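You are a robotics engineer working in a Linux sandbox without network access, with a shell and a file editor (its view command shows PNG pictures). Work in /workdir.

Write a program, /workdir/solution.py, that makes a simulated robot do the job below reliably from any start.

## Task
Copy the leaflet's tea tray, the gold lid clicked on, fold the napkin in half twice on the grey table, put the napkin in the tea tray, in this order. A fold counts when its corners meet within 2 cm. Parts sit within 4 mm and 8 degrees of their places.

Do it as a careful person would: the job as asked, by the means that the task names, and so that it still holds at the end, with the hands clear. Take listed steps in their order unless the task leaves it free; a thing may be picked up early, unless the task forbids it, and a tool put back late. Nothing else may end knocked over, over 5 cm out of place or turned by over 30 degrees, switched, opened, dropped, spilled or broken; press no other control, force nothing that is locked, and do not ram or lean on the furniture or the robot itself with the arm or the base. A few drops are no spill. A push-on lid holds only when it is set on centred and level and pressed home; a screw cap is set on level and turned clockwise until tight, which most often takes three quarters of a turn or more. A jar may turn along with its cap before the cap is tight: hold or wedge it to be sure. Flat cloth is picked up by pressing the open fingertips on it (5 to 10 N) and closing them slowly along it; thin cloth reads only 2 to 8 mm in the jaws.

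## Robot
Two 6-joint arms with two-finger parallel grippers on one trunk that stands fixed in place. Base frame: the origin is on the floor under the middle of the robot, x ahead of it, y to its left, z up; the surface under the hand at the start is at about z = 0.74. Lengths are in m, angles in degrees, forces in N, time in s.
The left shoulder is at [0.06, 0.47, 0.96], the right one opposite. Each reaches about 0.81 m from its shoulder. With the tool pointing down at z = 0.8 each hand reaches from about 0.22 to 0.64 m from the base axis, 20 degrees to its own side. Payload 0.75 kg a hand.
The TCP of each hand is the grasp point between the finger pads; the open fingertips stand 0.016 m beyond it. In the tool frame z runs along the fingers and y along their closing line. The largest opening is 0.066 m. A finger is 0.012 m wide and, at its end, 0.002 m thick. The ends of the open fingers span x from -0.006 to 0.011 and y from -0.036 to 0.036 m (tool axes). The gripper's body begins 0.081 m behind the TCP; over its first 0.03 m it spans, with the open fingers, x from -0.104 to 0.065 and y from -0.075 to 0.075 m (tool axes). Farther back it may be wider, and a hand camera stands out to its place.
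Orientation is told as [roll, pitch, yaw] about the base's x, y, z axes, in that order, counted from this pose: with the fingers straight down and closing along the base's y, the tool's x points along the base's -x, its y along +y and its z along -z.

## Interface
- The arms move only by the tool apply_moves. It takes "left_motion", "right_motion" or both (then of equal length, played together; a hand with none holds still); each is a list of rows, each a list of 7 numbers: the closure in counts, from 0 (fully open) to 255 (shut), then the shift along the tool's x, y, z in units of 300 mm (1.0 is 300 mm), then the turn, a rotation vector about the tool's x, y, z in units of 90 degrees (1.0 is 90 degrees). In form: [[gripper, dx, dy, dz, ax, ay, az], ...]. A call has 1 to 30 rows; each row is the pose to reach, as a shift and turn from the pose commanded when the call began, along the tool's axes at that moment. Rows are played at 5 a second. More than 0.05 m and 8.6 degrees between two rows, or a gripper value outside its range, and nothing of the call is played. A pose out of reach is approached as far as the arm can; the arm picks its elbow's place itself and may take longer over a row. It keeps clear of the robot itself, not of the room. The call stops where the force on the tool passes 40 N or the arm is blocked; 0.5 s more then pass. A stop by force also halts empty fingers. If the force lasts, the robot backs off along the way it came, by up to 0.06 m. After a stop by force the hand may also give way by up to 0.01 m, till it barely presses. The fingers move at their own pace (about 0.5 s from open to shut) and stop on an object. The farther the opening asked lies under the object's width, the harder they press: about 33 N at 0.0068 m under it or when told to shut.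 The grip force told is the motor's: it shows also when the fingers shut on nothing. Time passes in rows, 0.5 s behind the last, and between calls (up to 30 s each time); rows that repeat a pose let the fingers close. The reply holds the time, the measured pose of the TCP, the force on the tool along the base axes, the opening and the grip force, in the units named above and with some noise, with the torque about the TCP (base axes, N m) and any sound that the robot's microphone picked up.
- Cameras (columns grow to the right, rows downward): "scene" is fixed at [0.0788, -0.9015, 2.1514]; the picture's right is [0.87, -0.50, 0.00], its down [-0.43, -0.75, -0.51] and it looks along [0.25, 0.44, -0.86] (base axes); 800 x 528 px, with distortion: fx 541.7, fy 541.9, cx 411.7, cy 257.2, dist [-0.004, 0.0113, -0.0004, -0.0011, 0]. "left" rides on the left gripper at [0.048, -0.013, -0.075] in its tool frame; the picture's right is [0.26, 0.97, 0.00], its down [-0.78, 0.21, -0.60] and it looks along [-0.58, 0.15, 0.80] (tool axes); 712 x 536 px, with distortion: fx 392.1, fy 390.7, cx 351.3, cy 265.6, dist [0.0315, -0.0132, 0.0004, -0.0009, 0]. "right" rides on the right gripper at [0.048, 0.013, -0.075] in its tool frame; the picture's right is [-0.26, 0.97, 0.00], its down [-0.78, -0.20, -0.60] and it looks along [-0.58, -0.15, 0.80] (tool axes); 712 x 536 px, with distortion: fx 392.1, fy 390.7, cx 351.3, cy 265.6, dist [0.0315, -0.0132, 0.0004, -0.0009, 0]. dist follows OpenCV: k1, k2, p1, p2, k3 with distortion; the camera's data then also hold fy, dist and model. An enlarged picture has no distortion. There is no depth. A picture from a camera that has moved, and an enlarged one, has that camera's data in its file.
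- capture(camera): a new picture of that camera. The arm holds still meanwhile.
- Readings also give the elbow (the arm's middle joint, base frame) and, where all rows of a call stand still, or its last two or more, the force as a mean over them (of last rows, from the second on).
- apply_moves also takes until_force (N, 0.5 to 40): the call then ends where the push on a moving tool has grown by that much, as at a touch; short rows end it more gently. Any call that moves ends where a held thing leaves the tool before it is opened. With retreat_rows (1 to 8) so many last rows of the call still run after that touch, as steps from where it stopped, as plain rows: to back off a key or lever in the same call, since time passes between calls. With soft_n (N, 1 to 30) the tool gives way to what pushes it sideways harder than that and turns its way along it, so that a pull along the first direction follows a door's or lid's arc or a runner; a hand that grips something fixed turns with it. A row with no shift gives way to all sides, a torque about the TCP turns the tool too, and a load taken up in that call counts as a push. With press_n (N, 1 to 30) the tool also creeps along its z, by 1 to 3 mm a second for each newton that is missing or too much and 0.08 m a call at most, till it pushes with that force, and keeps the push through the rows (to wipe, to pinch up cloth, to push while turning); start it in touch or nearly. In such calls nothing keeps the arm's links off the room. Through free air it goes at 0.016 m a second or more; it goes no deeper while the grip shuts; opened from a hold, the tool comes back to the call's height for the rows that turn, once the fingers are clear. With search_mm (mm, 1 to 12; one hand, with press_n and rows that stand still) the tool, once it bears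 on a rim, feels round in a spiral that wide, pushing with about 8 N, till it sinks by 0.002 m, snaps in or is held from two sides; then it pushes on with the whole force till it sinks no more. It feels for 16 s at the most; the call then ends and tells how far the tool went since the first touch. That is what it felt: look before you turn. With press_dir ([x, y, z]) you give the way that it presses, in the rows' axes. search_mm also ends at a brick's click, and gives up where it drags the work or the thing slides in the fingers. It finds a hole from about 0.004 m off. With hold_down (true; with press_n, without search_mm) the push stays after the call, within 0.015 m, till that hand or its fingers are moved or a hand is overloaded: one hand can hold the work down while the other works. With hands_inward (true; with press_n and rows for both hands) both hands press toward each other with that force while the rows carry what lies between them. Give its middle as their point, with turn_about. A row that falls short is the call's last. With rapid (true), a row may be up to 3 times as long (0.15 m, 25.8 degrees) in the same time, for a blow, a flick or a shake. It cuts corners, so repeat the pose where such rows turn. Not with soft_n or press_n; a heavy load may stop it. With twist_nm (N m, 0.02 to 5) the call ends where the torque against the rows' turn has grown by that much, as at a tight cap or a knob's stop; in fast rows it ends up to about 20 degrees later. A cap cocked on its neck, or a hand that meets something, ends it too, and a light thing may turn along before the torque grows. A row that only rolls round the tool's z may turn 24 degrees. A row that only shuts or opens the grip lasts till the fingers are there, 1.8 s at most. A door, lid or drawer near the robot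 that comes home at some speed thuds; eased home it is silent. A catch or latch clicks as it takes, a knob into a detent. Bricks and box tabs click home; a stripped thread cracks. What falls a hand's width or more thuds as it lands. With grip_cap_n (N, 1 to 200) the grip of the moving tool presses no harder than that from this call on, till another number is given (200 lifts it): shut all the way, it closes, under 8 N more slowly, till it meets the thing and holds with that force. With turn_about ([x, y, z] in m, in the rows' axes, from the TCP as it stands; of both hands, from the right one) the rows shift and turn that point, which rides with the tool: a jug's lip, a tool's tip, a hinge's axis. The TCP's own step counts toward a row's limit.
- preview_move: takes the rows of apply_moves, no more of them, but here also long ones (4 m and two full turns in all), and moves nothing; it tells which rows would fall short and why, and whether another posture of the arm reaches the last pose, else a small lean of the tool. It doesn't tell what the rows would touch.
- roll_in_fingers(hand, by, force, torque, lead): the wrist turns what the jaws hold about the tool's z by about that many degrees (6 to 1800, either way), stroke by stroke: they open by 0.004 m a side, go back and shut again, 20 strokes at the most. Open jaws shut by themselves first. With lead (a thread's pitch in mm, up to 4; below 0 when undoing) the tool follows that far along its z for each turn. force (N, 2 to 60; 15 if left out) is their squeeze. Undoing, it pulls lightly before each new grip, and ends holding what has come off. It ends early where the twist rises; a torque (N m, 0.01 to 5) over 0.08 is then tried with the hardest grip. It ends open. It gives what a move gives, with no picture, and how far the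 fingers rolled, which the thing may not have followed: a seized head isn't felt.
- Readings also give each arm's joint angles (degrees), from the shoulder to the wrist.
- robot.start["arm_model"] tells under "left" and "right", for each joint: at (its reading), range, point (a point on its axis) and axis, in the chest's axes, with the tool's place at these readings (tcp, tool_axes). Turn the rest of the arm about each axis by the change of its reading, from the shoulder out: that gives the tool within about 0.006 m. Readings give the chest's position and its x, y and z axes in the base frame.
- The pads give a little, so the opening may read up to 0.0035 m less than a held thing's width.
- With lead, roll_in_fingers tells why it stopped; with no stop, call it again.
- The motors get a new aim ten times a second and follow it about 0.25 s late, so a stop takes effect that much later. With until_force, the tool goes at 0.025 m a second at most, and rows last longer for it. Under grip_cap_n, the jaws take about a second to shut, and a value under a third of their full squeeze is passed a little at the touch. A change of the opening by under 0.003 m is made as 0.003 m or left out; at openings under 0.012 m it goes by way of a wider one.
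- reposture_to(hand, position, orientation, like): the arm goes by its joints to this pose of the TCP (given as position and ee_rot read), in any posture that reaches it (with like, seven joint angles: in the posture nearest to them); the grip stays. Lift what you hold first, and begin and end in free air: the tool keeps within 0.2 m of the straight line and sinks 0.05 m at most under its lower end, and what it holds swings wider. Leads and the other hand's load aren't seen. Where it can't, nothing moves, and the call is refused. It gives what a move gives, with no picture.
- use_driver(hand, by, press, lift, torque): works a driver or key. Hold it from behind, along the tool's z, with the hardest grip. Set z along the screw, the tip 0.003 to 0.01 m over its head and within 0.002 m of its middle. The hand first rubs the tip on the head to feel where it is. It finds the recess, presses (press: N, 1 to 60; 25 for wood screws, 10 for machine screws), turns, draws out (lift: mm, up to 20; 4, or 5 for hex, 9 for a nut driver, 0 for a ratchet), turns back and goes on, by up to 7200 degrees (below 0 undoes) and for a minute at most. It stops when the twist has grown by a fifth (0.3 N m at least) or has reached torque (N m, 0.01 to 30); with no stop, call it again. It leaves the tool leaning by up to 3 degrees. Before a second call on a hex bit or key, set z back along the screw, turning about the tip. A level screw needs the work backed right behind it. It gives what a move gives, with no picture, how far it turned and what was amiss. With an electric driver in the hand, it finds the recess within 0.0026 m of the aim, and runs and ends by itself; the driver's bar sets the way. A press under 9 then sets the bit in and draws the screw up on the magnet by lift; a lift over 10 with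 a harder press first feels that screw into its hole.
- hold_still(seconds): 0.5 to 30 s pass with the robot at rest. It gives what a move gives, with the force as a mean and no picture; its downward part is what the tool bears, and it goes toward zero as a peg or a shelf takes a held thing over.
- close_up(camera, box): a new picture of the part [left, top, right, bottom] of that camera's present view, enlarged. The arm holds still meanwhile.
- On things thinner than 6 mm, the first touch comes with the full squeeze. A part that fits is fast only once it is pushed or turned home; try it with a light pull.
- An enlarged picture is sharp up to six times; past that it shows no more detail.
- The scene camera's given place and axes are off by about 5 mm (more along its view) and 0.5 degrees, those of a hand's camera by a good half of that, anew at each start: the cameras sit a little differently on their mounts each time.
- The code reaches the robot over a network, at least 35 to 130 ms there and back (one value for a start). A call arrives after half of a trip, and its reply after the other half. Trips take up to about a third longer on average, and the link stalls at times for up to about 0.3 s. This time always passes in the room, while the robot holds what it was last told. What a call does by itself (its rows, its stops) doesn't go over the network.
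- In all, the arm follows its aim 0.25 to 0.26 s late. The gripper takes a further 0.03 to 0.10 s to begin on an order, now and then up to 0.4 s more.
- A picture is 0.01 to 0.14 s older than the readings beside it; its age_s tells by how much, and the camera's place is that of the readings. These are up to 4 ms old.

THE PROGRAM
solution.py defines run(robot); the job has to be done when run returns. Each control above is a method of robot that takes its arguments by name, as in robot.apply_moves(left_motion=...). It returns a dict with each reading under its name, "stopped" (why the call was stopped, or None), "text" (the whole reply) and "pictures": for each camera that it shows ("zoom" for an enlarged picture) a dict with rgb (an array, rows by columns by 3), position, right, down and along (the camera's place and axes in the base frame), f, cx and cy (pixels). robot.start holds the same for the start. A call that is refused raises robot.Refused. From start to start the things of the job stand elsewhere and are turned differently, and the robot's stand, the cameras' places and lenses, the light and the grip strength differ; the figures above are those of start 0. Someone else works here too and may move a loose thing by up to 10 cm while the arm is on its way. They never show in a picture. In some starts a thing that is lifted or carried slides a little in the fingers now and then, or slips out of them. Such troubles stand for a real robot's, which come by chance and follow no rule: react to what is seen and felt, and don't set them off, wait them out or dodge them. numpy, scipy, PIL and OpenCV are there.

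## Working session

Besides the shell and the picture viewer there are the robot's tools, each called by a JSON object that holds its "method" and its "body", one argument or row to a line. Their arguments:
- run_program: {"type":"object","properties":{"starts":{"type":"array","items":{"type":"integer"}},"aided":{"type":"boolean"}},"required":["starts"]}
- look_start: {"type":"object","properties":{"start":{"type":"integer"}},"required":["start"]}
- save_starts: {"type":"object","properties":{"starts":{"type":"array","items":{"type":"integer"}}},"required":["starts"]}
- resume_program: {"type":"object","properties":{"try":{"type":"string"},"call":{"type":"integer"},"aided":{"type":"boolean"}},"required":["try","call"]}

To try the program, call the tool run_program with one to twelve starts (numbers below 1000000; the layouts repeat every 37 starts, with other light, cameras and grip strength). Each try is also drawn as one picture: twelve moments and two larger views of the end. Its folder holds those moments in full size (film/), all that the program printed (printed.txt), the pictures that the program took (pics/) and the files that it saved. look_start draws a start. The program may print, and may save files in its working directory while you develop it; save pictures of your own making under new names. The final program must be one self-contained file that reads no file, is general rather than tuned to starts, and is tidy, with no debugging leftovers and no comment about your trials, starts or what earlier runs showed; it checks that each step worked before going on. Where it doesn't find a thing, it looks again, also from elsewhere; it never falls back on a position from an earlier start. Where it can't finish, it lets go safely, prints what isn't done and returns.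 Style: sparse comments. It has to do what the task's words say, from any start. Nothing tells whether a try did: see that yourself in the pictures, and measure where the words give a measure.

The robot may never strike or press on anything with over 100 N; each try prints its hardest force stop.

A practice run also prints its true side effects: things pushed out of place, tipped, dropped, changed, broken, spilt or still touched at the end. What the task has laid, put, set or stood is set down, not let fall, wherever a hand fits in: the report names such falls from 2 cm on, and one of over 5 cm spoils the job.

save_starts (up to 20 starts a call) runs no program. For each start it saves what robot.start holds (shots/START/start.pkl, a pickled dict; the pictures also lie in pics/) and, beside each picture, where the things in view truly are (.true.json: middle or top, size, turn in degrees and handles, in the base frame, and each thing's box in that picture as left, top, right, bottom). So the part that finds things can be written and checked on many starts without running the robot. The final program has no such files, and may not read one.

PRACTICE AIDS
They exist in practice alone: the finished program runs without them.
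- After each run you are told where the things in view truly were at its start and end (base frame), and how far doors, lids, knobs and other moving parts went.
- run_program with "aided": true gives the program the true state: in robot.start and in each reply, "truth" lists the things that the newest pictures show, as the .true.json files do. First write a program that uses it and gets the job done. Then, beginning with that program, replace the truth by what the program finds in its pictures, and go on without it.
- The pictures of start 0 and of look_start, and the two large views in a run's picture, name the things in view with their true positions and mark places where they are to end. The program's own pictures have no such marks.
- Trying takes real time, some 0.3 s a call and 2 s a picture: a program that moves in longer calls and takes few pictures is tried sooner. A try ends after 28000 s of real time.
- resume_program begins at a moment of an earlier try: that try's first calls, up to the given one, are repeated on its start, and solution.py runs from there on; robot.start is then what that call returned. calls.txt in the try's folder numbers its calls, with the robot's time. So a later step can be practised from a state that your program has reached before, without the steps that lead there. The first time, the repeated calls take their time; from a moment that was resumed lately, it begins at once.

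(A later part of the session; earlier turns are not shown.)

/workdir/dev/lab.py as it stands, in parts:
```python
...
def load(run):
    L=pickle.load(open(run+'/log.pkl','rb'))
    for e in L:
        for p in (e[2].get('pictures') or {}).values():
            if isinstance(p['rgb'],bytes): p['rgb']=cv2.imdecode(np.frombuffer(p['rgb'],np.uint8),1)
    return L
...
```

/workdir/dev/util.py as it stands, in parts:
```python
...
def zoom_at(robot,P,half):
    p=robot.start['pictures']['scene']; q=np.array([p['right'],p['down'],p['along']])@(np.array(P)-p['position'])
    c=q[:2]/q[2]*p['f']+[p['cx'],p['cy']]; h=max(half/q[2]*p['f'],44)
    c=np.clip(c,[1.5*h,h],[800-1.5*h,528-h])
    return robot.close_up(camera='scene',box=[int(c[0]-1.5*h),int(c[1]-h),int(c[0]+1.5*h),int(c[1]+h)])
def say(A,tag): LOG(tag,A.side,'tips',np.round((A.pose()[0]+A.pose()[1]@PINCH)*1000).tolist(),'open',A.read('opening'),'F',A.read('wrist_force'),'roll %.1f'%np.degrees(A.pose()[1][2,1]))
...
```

```bash
cd /workdir; for s in 49 86 123 160 197 234 271 12; do echo == $s; grep -E "PINCH|TWO|fold 1 done GAPS|STOP|SHORT" runs/017_start$s/log.txt | sed -e 's/^\[\([0-9]*\) [0-9]*\] PINCH/\1/; s/right/R/; s/left/L/; s/corners//; s/tips //; s/e -[45] //; s/, /,/g' | cut -c1-130; done
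```

```text
== 49
50 R roll 1.0 op 42 F 4 sh 0.5 | d 37 z 748 roll 1.3 | open 0.0  [[-42,-24,-51]]
51 L roll 1.0 op 42 F 4 sh 0.5 | d 37 z 744 roll 1.5 | open 0.0022  [[1,20,-3]]
66 R roll 3.0 op 36 F 7 sh -0.5 | d 11 z 747 roll 4.2 | open 0.0  [[-25,-35,-51]]
67 L roll 3.0 op 36 F 7 sh -0.5 | d 8 z 743 roll 4.2 | open 0.0022  [[4,17,-2]]
82 R roll 1.0 op 30 F 7 sh 0.0 | d 8 z 747 roll 1.2 | open 0.0  [[-21,-30,-51]]
83 L roll 1.0 op 30 F 7 sh 0.0 | d 13 z 743 roll 1.8 | open 0.002  [[0,21,4]]
[95 134]    call 95 STOPPED stopped in row 4 (L hand): the held thing left the tool; the commanded pose is now the measured one
99 R roll 3.0 op 36 F 10 sh 0.5 | d 31 z 748 roll 3.4 | open 0.0  [[-16,-43,-51]]
100 L roll 3.0 op 36 F 10 sh 0.5 | d 34 z 743 roll 3.6 | open 0.0  [[-21,27,-37]]
116 R roll 2.5 op 30 F 7 sh 0.5 | d 27 z 748 roll 3.2 | open 0.0  [[-14,-51,-52]]
117 L roll 2.5 op 30 F 7 sh 0.5 | d 22 z 744 roll 2.4 | open 0.0  [[-25,17,-39]]
[128 173]    call 128 STOPPED stopped in row 16 (L hand): the held thing left the tool; the commanded pose is now the measured one
133 R roll 2.5 op 30 F 7 sh 0.5 | d 19 z 748 roll 2.7 | open 0.0  [[-35,-31,-51]]
134 L roll 2.5 op 30 F 7 sh 0.5 | d 22 z 743 roll 2.4 | open 0.002  [[6,6,18]]
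148 R roll 2.5 op 30 F 7 sh 0.0 | d 8 z 747 roll 2.8 | open 0.0  [[-2,-35,-51]]
149 L roll 2.5 op 30 F 7 sh 0.0 | d 17 z 744 roll 3.2 | open 0.0  [[-17,31,-42]]
165 R roll 2.5 op 30 F 7 sh 0.0 | d 13 z 748 roll 3.0 | open 0.0  [[-32,-29,-51]]
166 L roll 2.5 op 30 F 7 sh 0.0 | d 15 z 743 roll 3.2 | open 0.002  [[5,26,0]]
== 86
[40 62]    call 40 STOPPED stopped in row 6 (L hand): the held thing left the tool; the commanded pose is now the measured one
50 R roll 1.0 op 30 F 4 sh 0.5 | d 16 z 742 roll 1.6 | open 0.0017  [[-4,-25,-1]]
51 L roll 1.0 op 30 F 4 sh 0.5 | d 19 z 744 roll 1.4 | open 0.0  [[-19,4,-42]]
[59 88]    call 59 STOPPED stopped in row 13 (L hand): the held thing left the tool; the commanded pose is now the measured one
64 R roll 1.0 op 24 F 10 sh 0.0 | d 7 z 742 roll 1.1 | open 0.0  [[-38,-21,-51]]
65 L roll 1.0 op 24 F 10 sh 0.0 | d 9 z 743 roll 1.6 | open 0.0014  [[19,20,5]]
81 R roll 3.0 op 24 F 7 sh -0.5 | d 10 z 742 roll 4.0 | open 0.0  [[-10,-36,-50]]
82 L roll 3.0 op 24 F 7 sh -0.5 | d 9 z 743 roll 4.1 | open 0.0  [[-5,39,-39]]
[93 130]    call 93 STOPPED stopped in row 4 (R hand): the held thing L the tool; the commanded pose is now the measured one
97 R roll 5.0 op 42 F 7 sh 0.5 | d 32 z 742 roll 5.0 | open 0.0  [[-34,-14,-51]]
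98 L roll 5.0 op 42 F 7 sh 0.5 | d 41 z 745 roll 5.8 | open 0.002  [[3,15,12]]
115 R roll 2.5 op 30 F 7 sh 0.0 | d 15 z 742 roll 3.5 | open 0.0017  [[0,-13,20]]
116 L roll 2.5 op 30 F 7 sh 0.0 | d 15 z 743 roll 3.5 | open 0.0014  [[-38,49,-3]]
130 R roll 2.5 op 30 F 7 sh 0.0 | d 10 z 742 roll 2.8 | open 0.0017  [[-3,-24,19]]
131 L roll 2.5 op 30 F 7 sh 0.0 | d 16 z 743 roll 3.1 | open 0.0  []
147 R roll 2.5 op 30 F 7 sh 0.5 | d 25 z 742 roll 2.5 | open 0.0  [[-38,-14,-47]]
148 L roll 2.5 op 30 F 7 sh 0.5 | d 24 z 743 roll 2.4 | open 0.0017  [[-23,53,-40]]
165 R roll 2.5 op 30 F 7 sh 0.5 | d 12 z 749 roll 1.7 | open 0.0  [[-18,-26,-46]]
166 L roll 2.5 op 30 F 7 sh 0.5 | d 22 z 743 roll 2.2 | open 0.0014  [[-27,54,-49]]
== 123
51 R roll 1.0 op 42 F 10 sh -0.5 | d 14 z 742 roll 3.1 | open 0.0001  [[-22,-27,-52]]
52 L roll 1.0 op 42 F 10 sh -0.5 | d 12 z 743 roll 3.2 | open 0.0022  [[4,16,-1]]
[61 81]    call 61 STOPPED stopped in row 4 (L hand): the held thing left the tool; the commanded pose is now the measured one
65 R roll 5.0 op 30 F 10 sh -0.5 | d 1 z 742 roll 5.2 | open 0.0008  [[-1,-14,9]]
66 L roll 5.0 op 30 F 10 sh -0.5 | d 1 z 743 roll 5.5 | open 0.0  [[-5,14,-50]]
[77 99]    call 77 STOPPED stopped in row 13 (L hand): the held thing left the tool; the commanded pose is now the measured one
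82 R roll 5.0 op 24 F 7 sh 0.0 | d 12 z 742 roll 5.5 | open 0.002  [[-4,-25,18]]
83 L roll 5.0 op 24 F 7 sh 0.0 | d 7 z 743 roll 4.8 | open 0.0  [[-5,15,-51]]
96 R roll 1.0 op 36 F 7 sh -0.5 | d 6 z 742 roll 1.8 | open 0.0021  [[-2,-9,26]]
97 L roll 1.0 op 36 F 7 sh -0.5 | d 4 z 743 roll 2.0 | open 0.002  [[0,19,1]]
[118 148] fold 1 done GAPS [[16,0,-10],[11,-27,-32],[24,-307,22],[19,-334,0]] open 0.4 top 0.773
[132 170] TWO LAYERS
[140 178]    call 140 STOPPED stopped in row 6 (R hand): the held thing L the tool; the commanded pose is now the measured one
150 L roll 3.0 op 30 F 4 sh 0.0 | d -2 z 745 roll 1.2 | open 0.0015  [[-2,14,18],[-21,-17,-38]]
151 R roll 3.0 op 30 F 4 sh 0.0 | d 11 z 742 roll 3.9 | open 0.0021  [[-25,50,-51]]
[162 202] TWO LAYERS
173 L roll 7.0 op 30 F 10 sh 0.5 | d 48 z 742 roll -21.0 | open 0.0  [[9,43,-2]]
174 R roll 7.0 op 30 F 10 sh 0.5 | d 17 z 740 roll 3.9 | open 0.0  [[34,55,-10]]
[175 220]    call 175 STOPPED stopped in row 2 (L hand): the force on the tool passed its limit at 40 N (the readings are from aft
[179 225]    call 179 STOPPED stopped in row 4 (L hand): the force on the tool passed its limit at 40 N (the readings are from aft
    b.park(L); R.open_to(.066); b.travel(R,(at((c[0]+c[1])/2+.01*v-.03*u,.89)-hand_axes(hd,0)@PINCH,hand_axes(hd,0))); R.resync()
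== 160
[44 74]    call 44 STOPPED stopped in row 6 (L hand): the held thing left the tool; the commanded pose is now the measured one
54 R roll 1.0 op 30 F 7 sh 0.5 | d 18 z 743 roll 1.5 | open 0.0  [[-20,-11,-41]]
55 L roll 1.0 op 30 F 7 sh 0.5 | d 17 z 743 roll 1.2 | open 0.0018  [[2,11,-13]]
68 R roll 3.0 op 24 F 10 sh -0.5 | d 6 z 743 roll 3.8 | open 0.0018  [[-14,-19,8]]
69 L roll 3.0 op 24 F 10 sh -0.5 | d 5 z 743 roll 4.0 | open 0.0018  [[2,21,10]]
82 R roll 3.0 op 24 F 7 sh 0.5 | d 12 z 743 roll 3.0 | open 0.0018  [[-14,-23,13]]
83 L roll 3.0 op 24 F 7 sh 0.5 | d 14 z 743 roll 2.8 | open 0.0  [[-46,17,-41]]
98 R roll 1.0 op 36 F 4 sh 0.5 | d 24 z 743 roll 0.8 | open 0.0022  [[-24,-16,2]]
99 L roll 1.0 op 36 F 4 sh 0.5 | d 28 z 743 roll 0.8 | open 0.0018  [[2,22,7]]
[120 163] fold 1 done GAPS [[-13,-17,-20],[71,-5,-16],[-36,-295,-4],[48,-283,0]] open 0.37 top 0.77
[132 183] TWO LAYERS
[139 190]    call 139 STOPPED stopped in row 7 (R hand): the held thing L the tool; the commanded pose is now the measured one
[142 192]    call 142 STOPPED stopped in row 6 (R hand): the held thing L the tool; the commanded pose is now the measured one
152 L roll 7.0 op 42 F 10 sh 0.5 | d -5 z 745 roll 2.6 | open 0.0022  [[-2,13,22],[-24,-34,-51]]
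153 R roll 7.0 op 42 F 10 sh 0.5 | d 29 z 742 roll 9.5 | open 0.0025  [[-56,33,-48]]
[163 220] TWO LAYERS
[173 237]    call 173 STOPPED stopped in row 1 (L hand): the arm was blocked (hand on the other arm); the commanded pose is now th
174 L roll 7.0 op 30 F 4 sh 0.5 | d 62 z 745 roll 3.6 | open 0.0  [[-53,48,17]]
175 R roll 7.0 op 30 F 4 sh 0.5 | d 23 z 744 roll 8.5 | open 0.0022  [[-34,28,-10]]
[187 254] TWO LAYERS
195 L roll 3.0 op 50 F 7 sh 0.0 | d 13 z 745 roll 2.0 | open 0.0036  [[0,22,26],[-22,-27,-1]]
196 R roll 3.0 op 50 F 7 sh 0.0 | d 19 z 742 roll 3.7 | open 0.0025  [[-35,38,-2]]
== 197
48 R roll 1.0 op 42 F 10 sh 0.0 | d 21 z 742 roll 1.9 | open 0.0019  [[-3,-16,4]]
49 L roll 1.0 op 42 F 10 sh 0.0 | d 19 z 742 roll 1.7 | open 0.0019  [[5,16,0]]
62 R roll 1.0 op 42 F 10 sh -0.5 | d 8 z 742 roll 2.3 | open 0.0019  [[-7,-39,0]]
63 L roll 1.0 op 42 F 10 sh -0.5 | d 6 z 742 roll 2.3 | open 0.0019  [[0,19,-2]]
80 R roll 5.0 op 24 F 7 sh 0.0 | d 15 z 742 roll 6.1 | open 0.0  [[-47,-47,-66]]
81 L roll 5.0 op 24 F 7 sh 0.0 | d 6 z 753 roll 4.7 | open 0.0015  [[3,23,-11]]
95 R roll 1.0 op 36 F 10 sh 0.0 | d 16 z 742 roll 2.0 | open 0.0  [[-48,-51,-54]]
96 L roll 1.0 op 36 F 10 sh 0.0 | d 12 z 748 roll 0.8 | open 0.0  [[-12,15,-65]]
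113 R roll 2.5 op 30 F 7 sh 0.0 | d 8 z 742 roll 2.4 | open 0.0  [[-39,-42,-52]]
114 L roll 2.5 op 30 F 7 sh 0.0 | d 11 z 750 roll 2.4 | open 0.0  [[-10,19,-66]]
131 R roll 2.5 op 30 F 7 sh 0.5 | d 27 z 742 roll 4.0 | open 0.0  [[-43,-57,-49]]
132 L roll 2.5 op 30 F 7 sh 0.5 | d 13 z 745 roll -0.6 | open 0.0  [[-13,11,-66]]
148 R roll 2.5 op 30 F 7 sh 0.0 | d 11 z 742 roll 3.3 | open 0.0  [[-21,-48,-49]]
149 L roll 2.5 op 30 F 7 sh 0.0 | d 11 z 751 roll 2.5 | open 0.0  [[-10,14,-68]]
166 R roll 2.5 op 30 F 7 sh 0.5 | d 24 z 742 roll 3.2 | open 0.0  [[-32,-52,-47]]
167 L roll 2.5 op 30 F 7 sh 0.5 | d 10 z 747 roll 0.4 | open 0.0  [[-9,10,-67]]
== 234
[39 59]    call 39 STOPPED stopped in row 6 (L hand): the held thing left the tool; the commanded pose is now the measured one
[45 63]    call 45 STOPPED stopped in row 4 (L hand): the held thing left the tool; the commanded pose is now the measured one
49 R roll 1.0 op 30 F 7 sh 0.5 | d 21 z 742 roll 1.8 | open 0.0019  [[-1,2,2]]
50 L roll 1.0 op 30 F 7 sh 0.5 | d 25 z 743 roll 1.8 | open 0.0  [[-18,16,-50]]
64 R roll 3.0 op 42 F 4 sh -0.5 | d 9 z 743 roll 3.8 | open 0.0022  [[-4,-24,-3]]
65 L roll 3.0 op 42 F 4 sh -0.5 | d 1 z 743 roll 3.7 | open 0.0022  [[4,16,-1]]
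81 R roll 5.0 op 36 F 7 sh 0.5 | d 33 z 743 roll 6.0 | open 0.0019  [[0,-26,-41]]
82 L roll 5.0 op 36 F 7 sh 0.5 | d 30 z 745 roll 5.4 | open 0.0022  [[3,22,2]]
95 R roll 5.0 op 30 F 7 sh -0.5 | d 6 z 742 roll 5.7 | open 0.0103  [[6,-11,-19]]
96 L roll 5.0 op 30 F 7 sh -0.5 | d 3 z 743 roll 6.0 | open 0.0019  [[1,25,6]]
112 R roll 2.5 op 30 F 7 sh 0.5 | d 24 z 743 roll 2.5 | open 0.0022  [[0,-10,-23]]
113 L roll 2.5 op 30 F 7 sh 0.5 | d 25 z 743 roll 3.4 | open 0.0019  [[10,30,6]]
129 R roll 2.5 op 30 F 7 sh 0.5 | d 26 z 743 roll 2.9 | open 0.0026  [[7,-5,-19]]
130 L roll 2.5 op 30 F 7 sh 0.5 | d 24 z 744 roll 2.3 | open 0.0  [[-28,21,-84]]
147 R roll 2.5 op 30 F 7 sh 0.5 | d 17 z 752 roll 2.7 | open 0.0  [[33,-16,-51]]
148 L roll 2.5 op 30 F 7 sh 0.5 | d 12 z 743 roll -1.0 | open 0.0  [[-18,19,-91]]
164 R roll 2.5 op 30 F 7 sh 0.0 | d 16 z 743 roll 3.3 | open 0.0019  [[5,-2,-48]]
165 L roll 2.5 op 30 F 7 sh 0.0 | d 9 z 751 roll 2.1 | open 0.0  [[-8,16,-98]]
== 271
[46 65]    call 46 STOPPED stopped in row 3 (L hand): the held thing left the tool; the commanded pose is now the measured one
50 R roll 5.0 op 30 F 4 sh 0.5 | d 22 z 742 roll 5.4 | open 0.0017  [[-2,-15,9]]
51 L roll 5.0 op 30 F 4 sh 0.5 | d 20 z 742 roll 4.5 | open 0.0  [[-17,11,-50]]
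[62 87]    call 62 STOPPED stopped in row 12 (L hand): the held thing left the tool; the commanded pose is now the measured one
67 R roll 3.0 op 30 F 4 sh 0.0 | d 19 z 743 roll 4.2 | open 0.0  [[-24,-36,-45]]
68 L roll 3.0 op 30 F 4 sh 0.0 | d 10 z 742 roll 2.7 | open 0.0  [[-4,15,-44]]
[76 103]    call 76 STOPPED stopped in row 12 (R hand): the held thing L the tool; the commanded pose is now the measured one
81 R roll 3.0 op 30 F 10 sh 0.0 | d 10 z 741 roll 2.9 | open 0.0014  [[-1,-18,12]]
82 L roll 3.0 op 30 F 10 sh 0.0 | d 8 z 743 roll 2.9 | open 0.0  [[-13,17,-45]]
96 R roll 1.0 op 42 F 7 sh -0.5 | d 6 z 742 roll 1.8 | open 0.002  [[-3,-17,15]]
97 L roll 1.0 op 42 F 7 sh -0.5 | d 9 z 743 roll 2.6 | open 0.002  [[-9,23,-5]]
113 R roll 2.5 op 30 F 7 sh 0.0 | d 15 z 742 roll 2.6 | open 0.0017  [[0,-11,27]]
114 L roll 2.5 op 30 F 7 sh 0.0 | d 13 z 743 roll 3.2 | open 0.0017  [[-11,12,9]]
[135 175] fold 1 done GAPS [[77,11,-15],[-12,-57,-1],[71,-274,-14],[-18,-342,0]] open 0.56 top 0.759
[149 197] TWO LAYERS
[159 207]    call 159 STOPPED stopped in row 6 (R hand): the held thing L the tool; the commanded pose is now the measured one
169 L roll 7.0 op 50 F 4 sh 0.5 | d 19 z 744 roll 4.2 | open 0.0017  [[48,33,-9],[-21,35,-52]]
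170 R roll 7.0 op 50 F 4 sh 0.5 | d 32 z 743 roll 6.9 | open 0.002  []
[180 231] TWO LAYERS
[185 240]    call 185 STOPPED stopped in row 1 (L hand): the arm was blocked (arm near the other arm); the commanded pose is now t
189 L roll 3.0 op 42 F 7 sh 0.5 | d 12 z 744 roll -0.1 | open 0.002  [[-11,53,-39],[-25,41,-38]]
190 R roll 3.0 op 42 F 7 sh 0.5 | d 30 z 741 roll 3.4 | open 0.0014  []
[200 264] TWO LAYERS
211 L roll 7.0 op 36 F 4 sh 0.5 | d 37 z 744 roll 4.9 | open 0.0  [[-40,32,-51]]
212 R roll 7.0 op 36 F 4 sh 0.5 | d 22 z 741 roll 6.4 | open 0.0014  []
[223 296] TWO LAYERS
[227 305]    call 227 STOPPED stopped in row 15 (R hand): the held thing L the tool; the commanded pose is now the measured one
232 L roll 5.0 op 36 F 10 sh 0.0 | d 0 z 744 roll 3.3 | open 0.0017  [[-15,63,-49],[-7,43,-49]]
233 R roll 5.0 op 36 F 10 sh 0.0 | d 16 z 742 roll 4.8 | open 0.0  []
== 12
51 R roll 1.0 op 36 F 10 sh -0.5 | d 13 z 742 roll 2.6 | open 0.0  [[-25,-22,-51]]
52 L roll 1.0 op 36 F 10 sh -0.5 | d 10 z 743 roll 2.9 | open 0.0023  [[1,18,-1]]
66 R roll 1.0 op 36 F 4 sh -0.5 | d 7 z 742 roll 2.0 | open 0.0  [[-26,-22,-51]]
67 L roll 1.0 op 36 F 4 sh -0.5 | d 1 z 743 roll 1.7 | open 0.002  [[0,27,10]]
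82 R roll 3.0 op 30 F 7 sh 0.5 | d 25 z 742 roll 3.5 | open 0.0  [[-27,-27,-48]]
83 L roll 3.0 op 30 F 7 sh 0.5 | d 26 z 744 roll 3.7 | open 0.0017  [[-22,37,9]]
98 R roll 1.0 op 36 F 7 sh 0.0 | d 21 z 742 roll 1.9 | open 0.0  [[-27,-21,-51]]
99 L roll 1.0 op 36 F 7 sh 0.0 | d 11 z 743 roll 1.1 | open 0.002  [[5,38,-14]]
113 R roll 2.5 op 30 F 7 sh 0.5 | d 26 z 742 roll 3.3 | open 0.0  [[-29,-26,-48]]
114 L roll 2.5 op 30 F 7 sh 0.5 | d 19 z 743 roll 2.1 | open 0.002  [[19,26,-3]]
128 R roll 2.5 op 30 F 7 sh 0.5 | d 18 z 742 roll 2.4 | open 0.0017  [[-2,-21,10]]
129 L roll 2.5 op 30 F 7 sh 0.5 | d 26 z 743 roll 3.2 | open 0.002  [[22,41,8]]
[150 204] fold 1 done GAPS [[154,-40,4],[21,4,-13],[56,-292,13],[-77,-248,-4]] open 0.37 top 0.787
[164 226] TWO LAYERS
[177 239]    call 177 STOPPED stopped in row 5 (L hand): the held thing left the tool; the commanded pose is now the measured one
184 L roll 5.0 op 36 F 4 sh 0.0 | d 12 z 745 roll 5.6 | open 0.002  [[-2,13,-11],[-25,-28,-49]]
185 R roll 5.0 op 36 F 4 sh 0.0 | d 19 z 742 roll 6.7 | open 0.0017  [[-8,54,-52]]
[195 261] TWO LAYERS
202 L roll 5.0 op 36 F 10 sh 0.5 | d 9 z 744 roll 2.7 | open 0.0017  [[-6,23,6],[-10,-17,-4]]
203 R roll 5.0 op 36 F 10 sh 0.5 | d 25 z 742 roll 5.6 | open 0.0017  [[-11,60,-7]]
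```

```bash
cd /workdir; cat > dev/pk.py <<'E'
import sys,pickle,cv2,numpy as np
# pk.py out cols width crop(x0,y0,x1,y1 or -) run:lo-hi[:cam] ...
out,cols,w,crop=sys.argv[1],int(sys.argv[2]),int(sys.argv[3]),sys.argv[4]; ims=[]
for spec in sys.argv[5:]:
    p=spec.split(':'); L=pickle.load(open('/workdir/runs/%s/log.pkl'%p[0].replace('_','_start'),'rb'))
    ns=[n for r in p[1].split(',') for n in range(int(r.split('-')[0]),int(r.split('-')[-1])+1)]
    for name,kw,d,l in L:
        if d.get('n') in ns and name in('capture','close_up'):
            for c,pic in d['pictures'].items():
                if len(p)>2 and c[0] not in p[2]: continue
                im=cv2.imdecode(np.frombuffer(pic['rgb'],np.uint8),1)[:,:,::-1]
                if crop!='-' and c!='zoom': x0,y0,x1,y1=map(int,crop.split(',')); im=im[y0:y1,x0:x1]
                h=int(w*.75); s=min(w/im.shape[1],h/im.shape[0]); im=cv2.resize(im,None,fx=s,fy=s,interpolation=cv2.INTER_AREA if s<1 else cv2.INTER_CUBIC)
                t=np.zeros((h,w,3),np.uint8); t[:min(h,im.shape[0]),:min(w,im.shape[1])]=im[:h,:w]; cv2.putText(t,'%s %d %s'%(p[0],d['n'],c[0]),(4,14),0,.45,(255,0,0),1); ims.append(t)
while len(ims)%cols: ims.append(np.zeros_like(ims[0]))
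cv2.imwrite(out,np.vstack([np.hstack(ims[i:i+cols]) for i in range(0,len(ims),cols)]),[1,90]); print(len(ims))
E
python dev/pk.py dev/n015.jpg 5 320 156,40,556,340 017_86:33-51:r 017_86:33-51:l 017_49:33-51:r 017_49:33-51:l 017_271:33-51:l; grep -E "peek" runs/017_start86/log.txt | head -8 | cut -c1-130
```

```text
25
[35 57] peek right tips [295.0, -49.0, 742.0] open 0.0299 F [-1.5, -3.1, 8.6] roll -1.3
[36 57] peek left tips [291.0, 249.0, 744.0] open 0.0299 F [1.6, -0.2, 2.0] roll 1.4
[38 60] peek right tips [295.0, -49.0, 743.0] open 0.0173 F [-2.4, -1.8, 4.8] roll -1.1
[39 60] peek left tips [293.0, 249.0, 743.0] open 0.0201 F [-2.3, 0.5, 7.1] roll 1.3
[41 62] peek right tips [297.0, -46.0, 743.0] open 0.0122 F [0.5, 2.2, 1.4] roll -1.2
[42 62] peek left tips [296.0, 249.0, 744.0] open 0.0105 F [0.9, -1.2, 1.8] roll 1.2
[44 65] peek right tips [300.0, -42.0, 743.0] open 0.0017 F [-3.4, -2.2, 5.6] roll -1.6
[45 65] peek left tips [299.0, 248.0, 744.0] open 0.0 F [-2.6, 0.7, 3.6] roll 1.4
```

View /workdir/dev/n015.jpg

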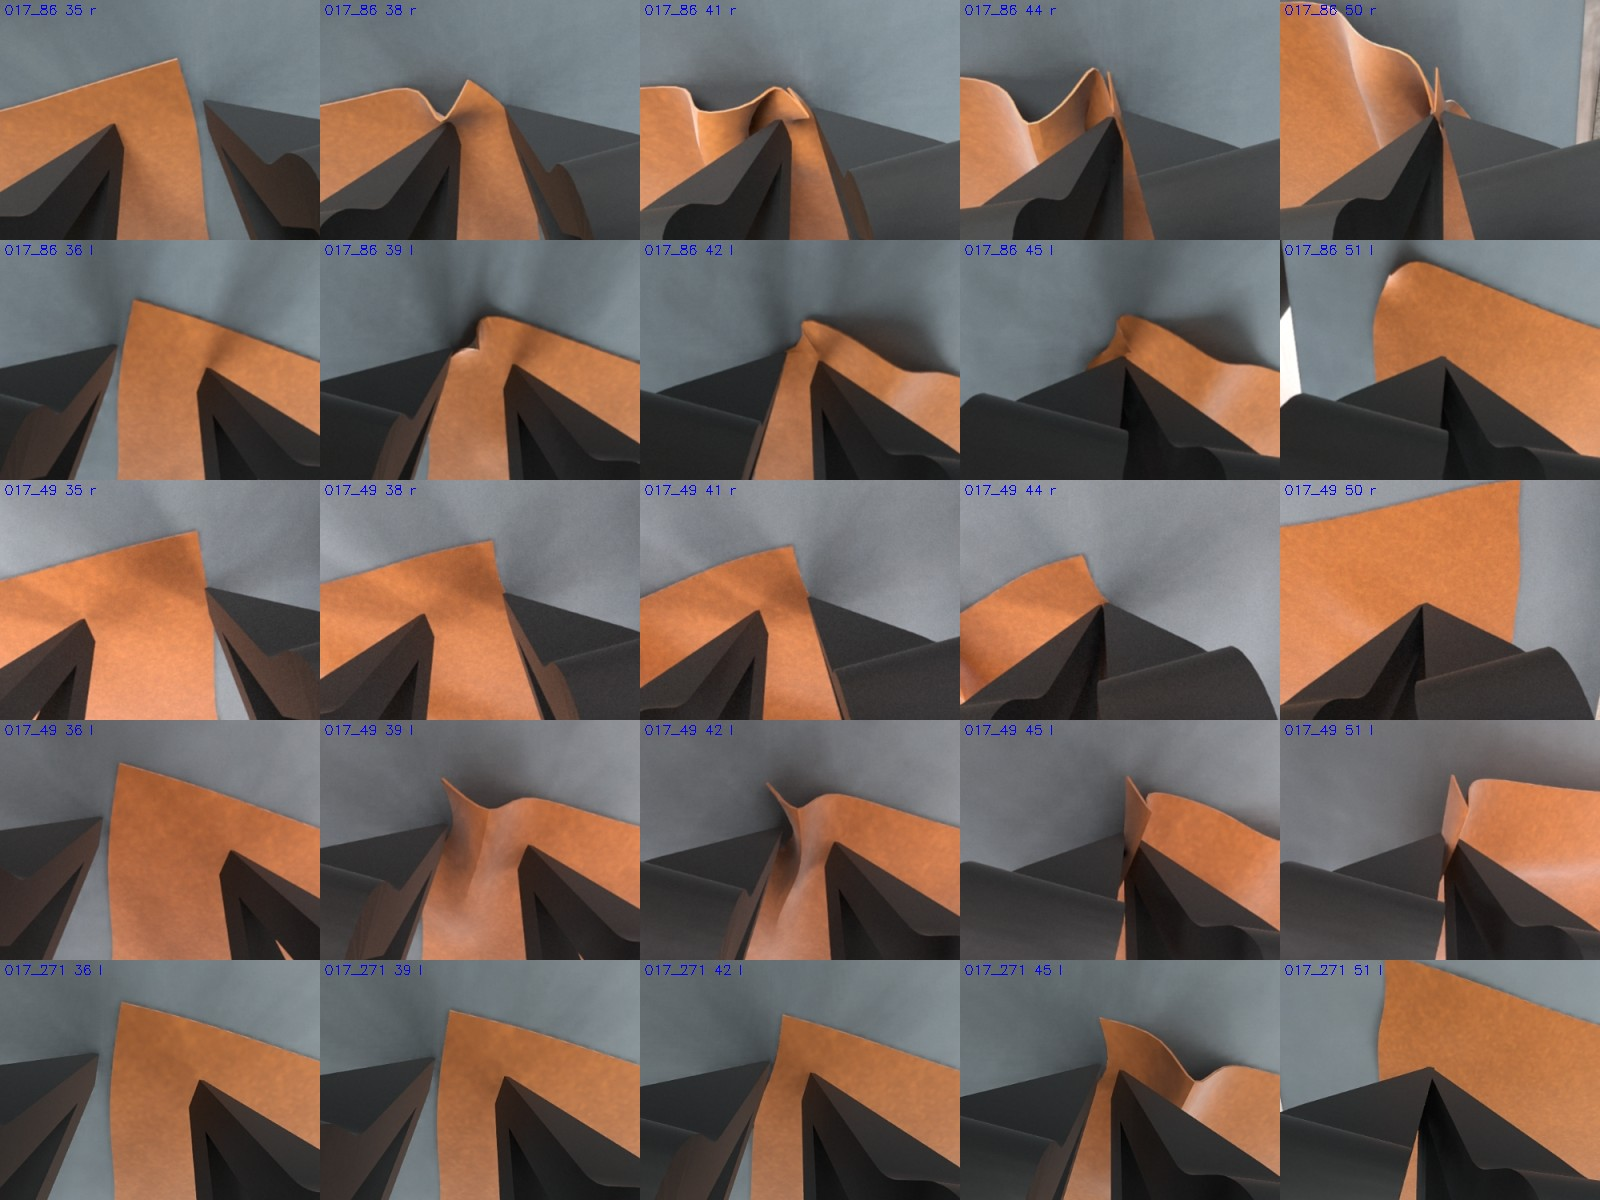

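```bash
cd /workdir; sed -n '/fold 1 hang/,/fold 1 done \[/p' runs/017_start123/log.txt | cut -c1-150 | sed -e 's/F \[.*\] roll/roll/'; python dev/pk.py dev/n016.jpg 5 320 - 017_123:96-121 017_271:116-138:rz
```

```text
[99 126] fold 1 hang right tips [285.0, -14.0, 1091.0] open 0.0021 roll 0.2
[99 126] fold 1 hang left tips [285.0, 265.0, 1091.0] open 0.002 roll 0.1
[100 126] fold 1 hang [[285, 285, 1093], [282, -21, 1116], [322, -61, 795], [294, 280, 786]] 0.12 1.116 {}
[103 137]   low corner right [342. -46.] off [ 47. -11.] unseen True
[104 137]   low corner left [295. 285.] off [0. 0.] unseen False
[104 137] fold 1 near [[344, 284, 796], [340, -23, 822], [359, -63, 741], [340, 276, 741]] 0.4 0.822 {}
[106 139]   low corner right [342. -50.] off [  4. -11.] unseen True
[107 139]   low corner left [320. 276.] off [21. -2.] unseen False
[107 139] fold 1 near [[330, 277, 774], [365, -28, 802], [359, -63, 741], [340, 276, 741]] 0.4 0.802 {}
[110 141] fold 1 laid right tips [355.0, -27.0, 752.0] open 0.002 roll 0.0
[110 141] fold 1 laid left tips [337.0, 251.0, 752.0] open 0.002 roll 0.2
[110 141] fold 1 laid [[339, 269, 751], [353, -36, 777], [359, -63, 741], [337, 272, 741]] 0.39 0.777 {}
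[114 143] fold 1 opened [[327, 270, 751], [352, -35, 773], [361, -63, 741], [338, 271, 741]] 0.4 0.773 {}
[118 148] fold 1 done GAPS [[16, 0, -10], [11, -27, -32], [24, -307, 22], [19, -334, 0]] open 0.4 top 0.773
[118 148] fold 1 done [[327, 271, 751], [351, -36, 773], [362, -63, 741], [343, 271, 741]] 0.4 0.773 {}
25
```

View /workdir/dev/n016.jpg

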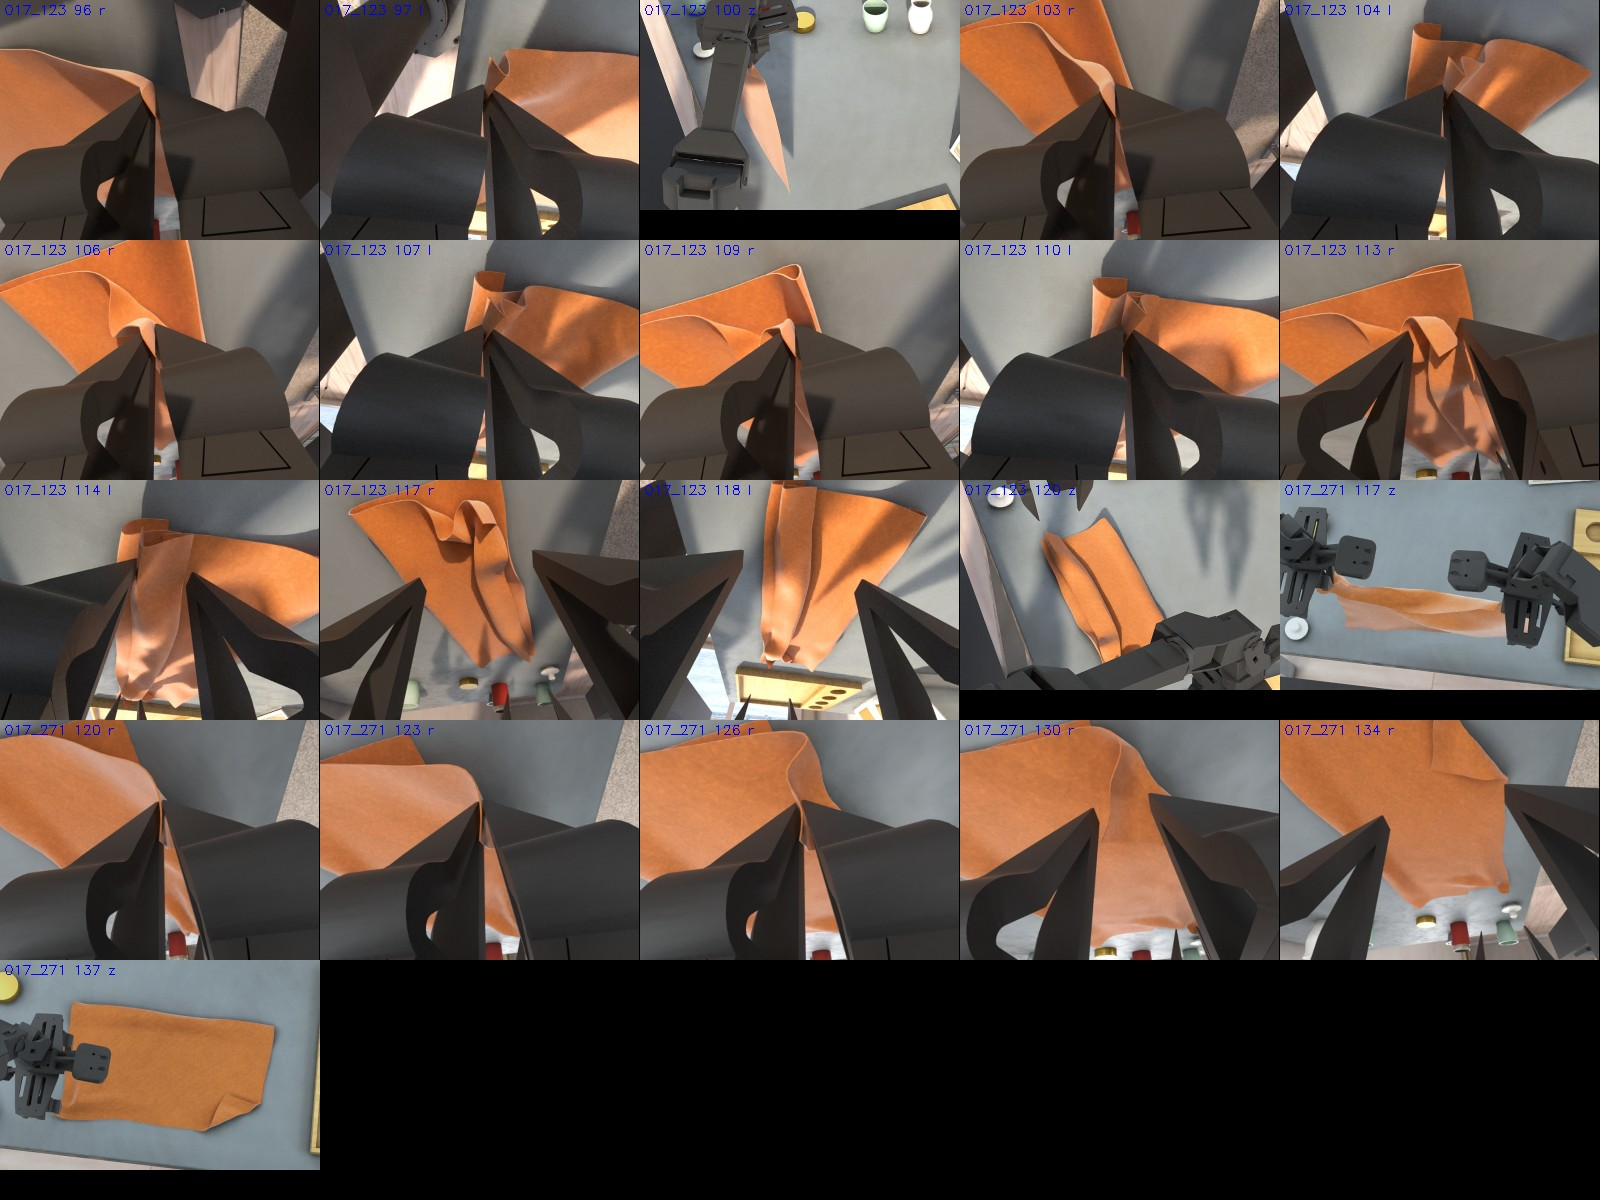

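```bash
cd /workdir; for s in 6 12 23 25; do echo == $s; sed -n '/fold 1/,$p' runs/014_start$s/log.txt | grep -E "fold 1|pinched|half|hang G" | sed -e 's/F \[.*\] roll/roll/' | cut -c1-150; done; python dev/pk.py dev/n017.jpg 4 400 - 016_197:36-37,49-61:r 016_160:49-61:l
```

```text
== 6
[60 86] fold 1 [[394, 279, 751], [308, 2, 741], [587, -17, 741], [419, 243, 742]] 0.54 0.77 {}
[73 126] pinched right tips [445.0, 80.0, 744.0] open 0.0027 roll 0.9
[76 130] half right tips [431.0, 69.0, 803.0] open 0.0027 roll -0.5
[78 130] half GAPS [[25, -38, 1], [232, 52, 0], [-77, -226, 0], [130, -136, -1]] open 0.38 top 0.828
[81 133] hang GAPS [[36, -20, 16], [98, 25, -5], [-25, -118, 26], [37, -73, 5]] open 0.13 top 0.927
== 12
[60 90] fold 1 [[452, 243, 741], [418, -70, 741], [448, -132, 741], [473, 207, 741]] 0.53 0.765 {}
[76 129] pinched right tips [342.0, 62.0, 745.0] open 0.0029 roll 1.8
[76 129] pinched left tips [429.0, 53.0, 743.0] open 0.0041 roll -0.7
[80 136] half right tips [334.0, 53.0, 810.0] open 0.0017 roll -0.0
[81 136] half left tips [425.0, 53.0, 808.0] open 0.0026 roll 0.2
[83 136] half GAPS [[19, -65, 0], [35, -45, 0], [-33, -219, 0], [-17, -199, 0]] open 0.37 top 0.83
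[87 139] hang GAPS [[23, -35, 33], [16, -54, -15], [2, -31, 27], [-5, -50, -21]] open 0.14 top 0.919
== 23
[60 99] fold 1 [[461, 205, 741], [463, -139, 741], [464, -150, 741], [471, 193, 741]] 0.53 0.756 {}
[77 139] pinched right tips [330.0, 33.0, 745.0] open 0.0059 roll 1.8
[77 139] pinched left tips [444.0, 21.0, 745.0] open 0.0082 roll -0.5
[81 144] half right tips [321.0, 24.0, 813.0] open 0.0027 roll -0.2
[82 144] half left tips [441.0, 21.0, 814.0] open 0.0019 roll -0.0
[84 144] half GAPS [[30, -60, 0], [12, -1, 0], [2, -267, 0], [-16, -208, 0]] open 0.4 top 0.834
[88 148] hang GAPS [[64, -19, 28], [60, 15, 14], [4, -86, 0], [0, -52, -14]] open 0.11 top 0.925
== 25
[62 117] fold 1 [[441, 211, 741], [447, -133, 741], [432, -157, 741], [478, 183, 741]] 0.54 0.764 {}
[73 144] pinched right tips [383.0, 27.0, 745.0] open 0.0154 roll 1.7
[76 149] half right tips [377.0, 20.0, 810.0] open 0.0024 roll 0.2
[78 149] half GAPS [[34, -26, 0], [-15, -19, 0], [11, -254, 0], [-38, -247, 0]] open 0.37 top 0.828
[81 152] hang GAPS [[19, -14, 7], [-21, -15, 0], [6, -44, 0], [-34, -45, -7]] open 0.12 top 0.917
4
```

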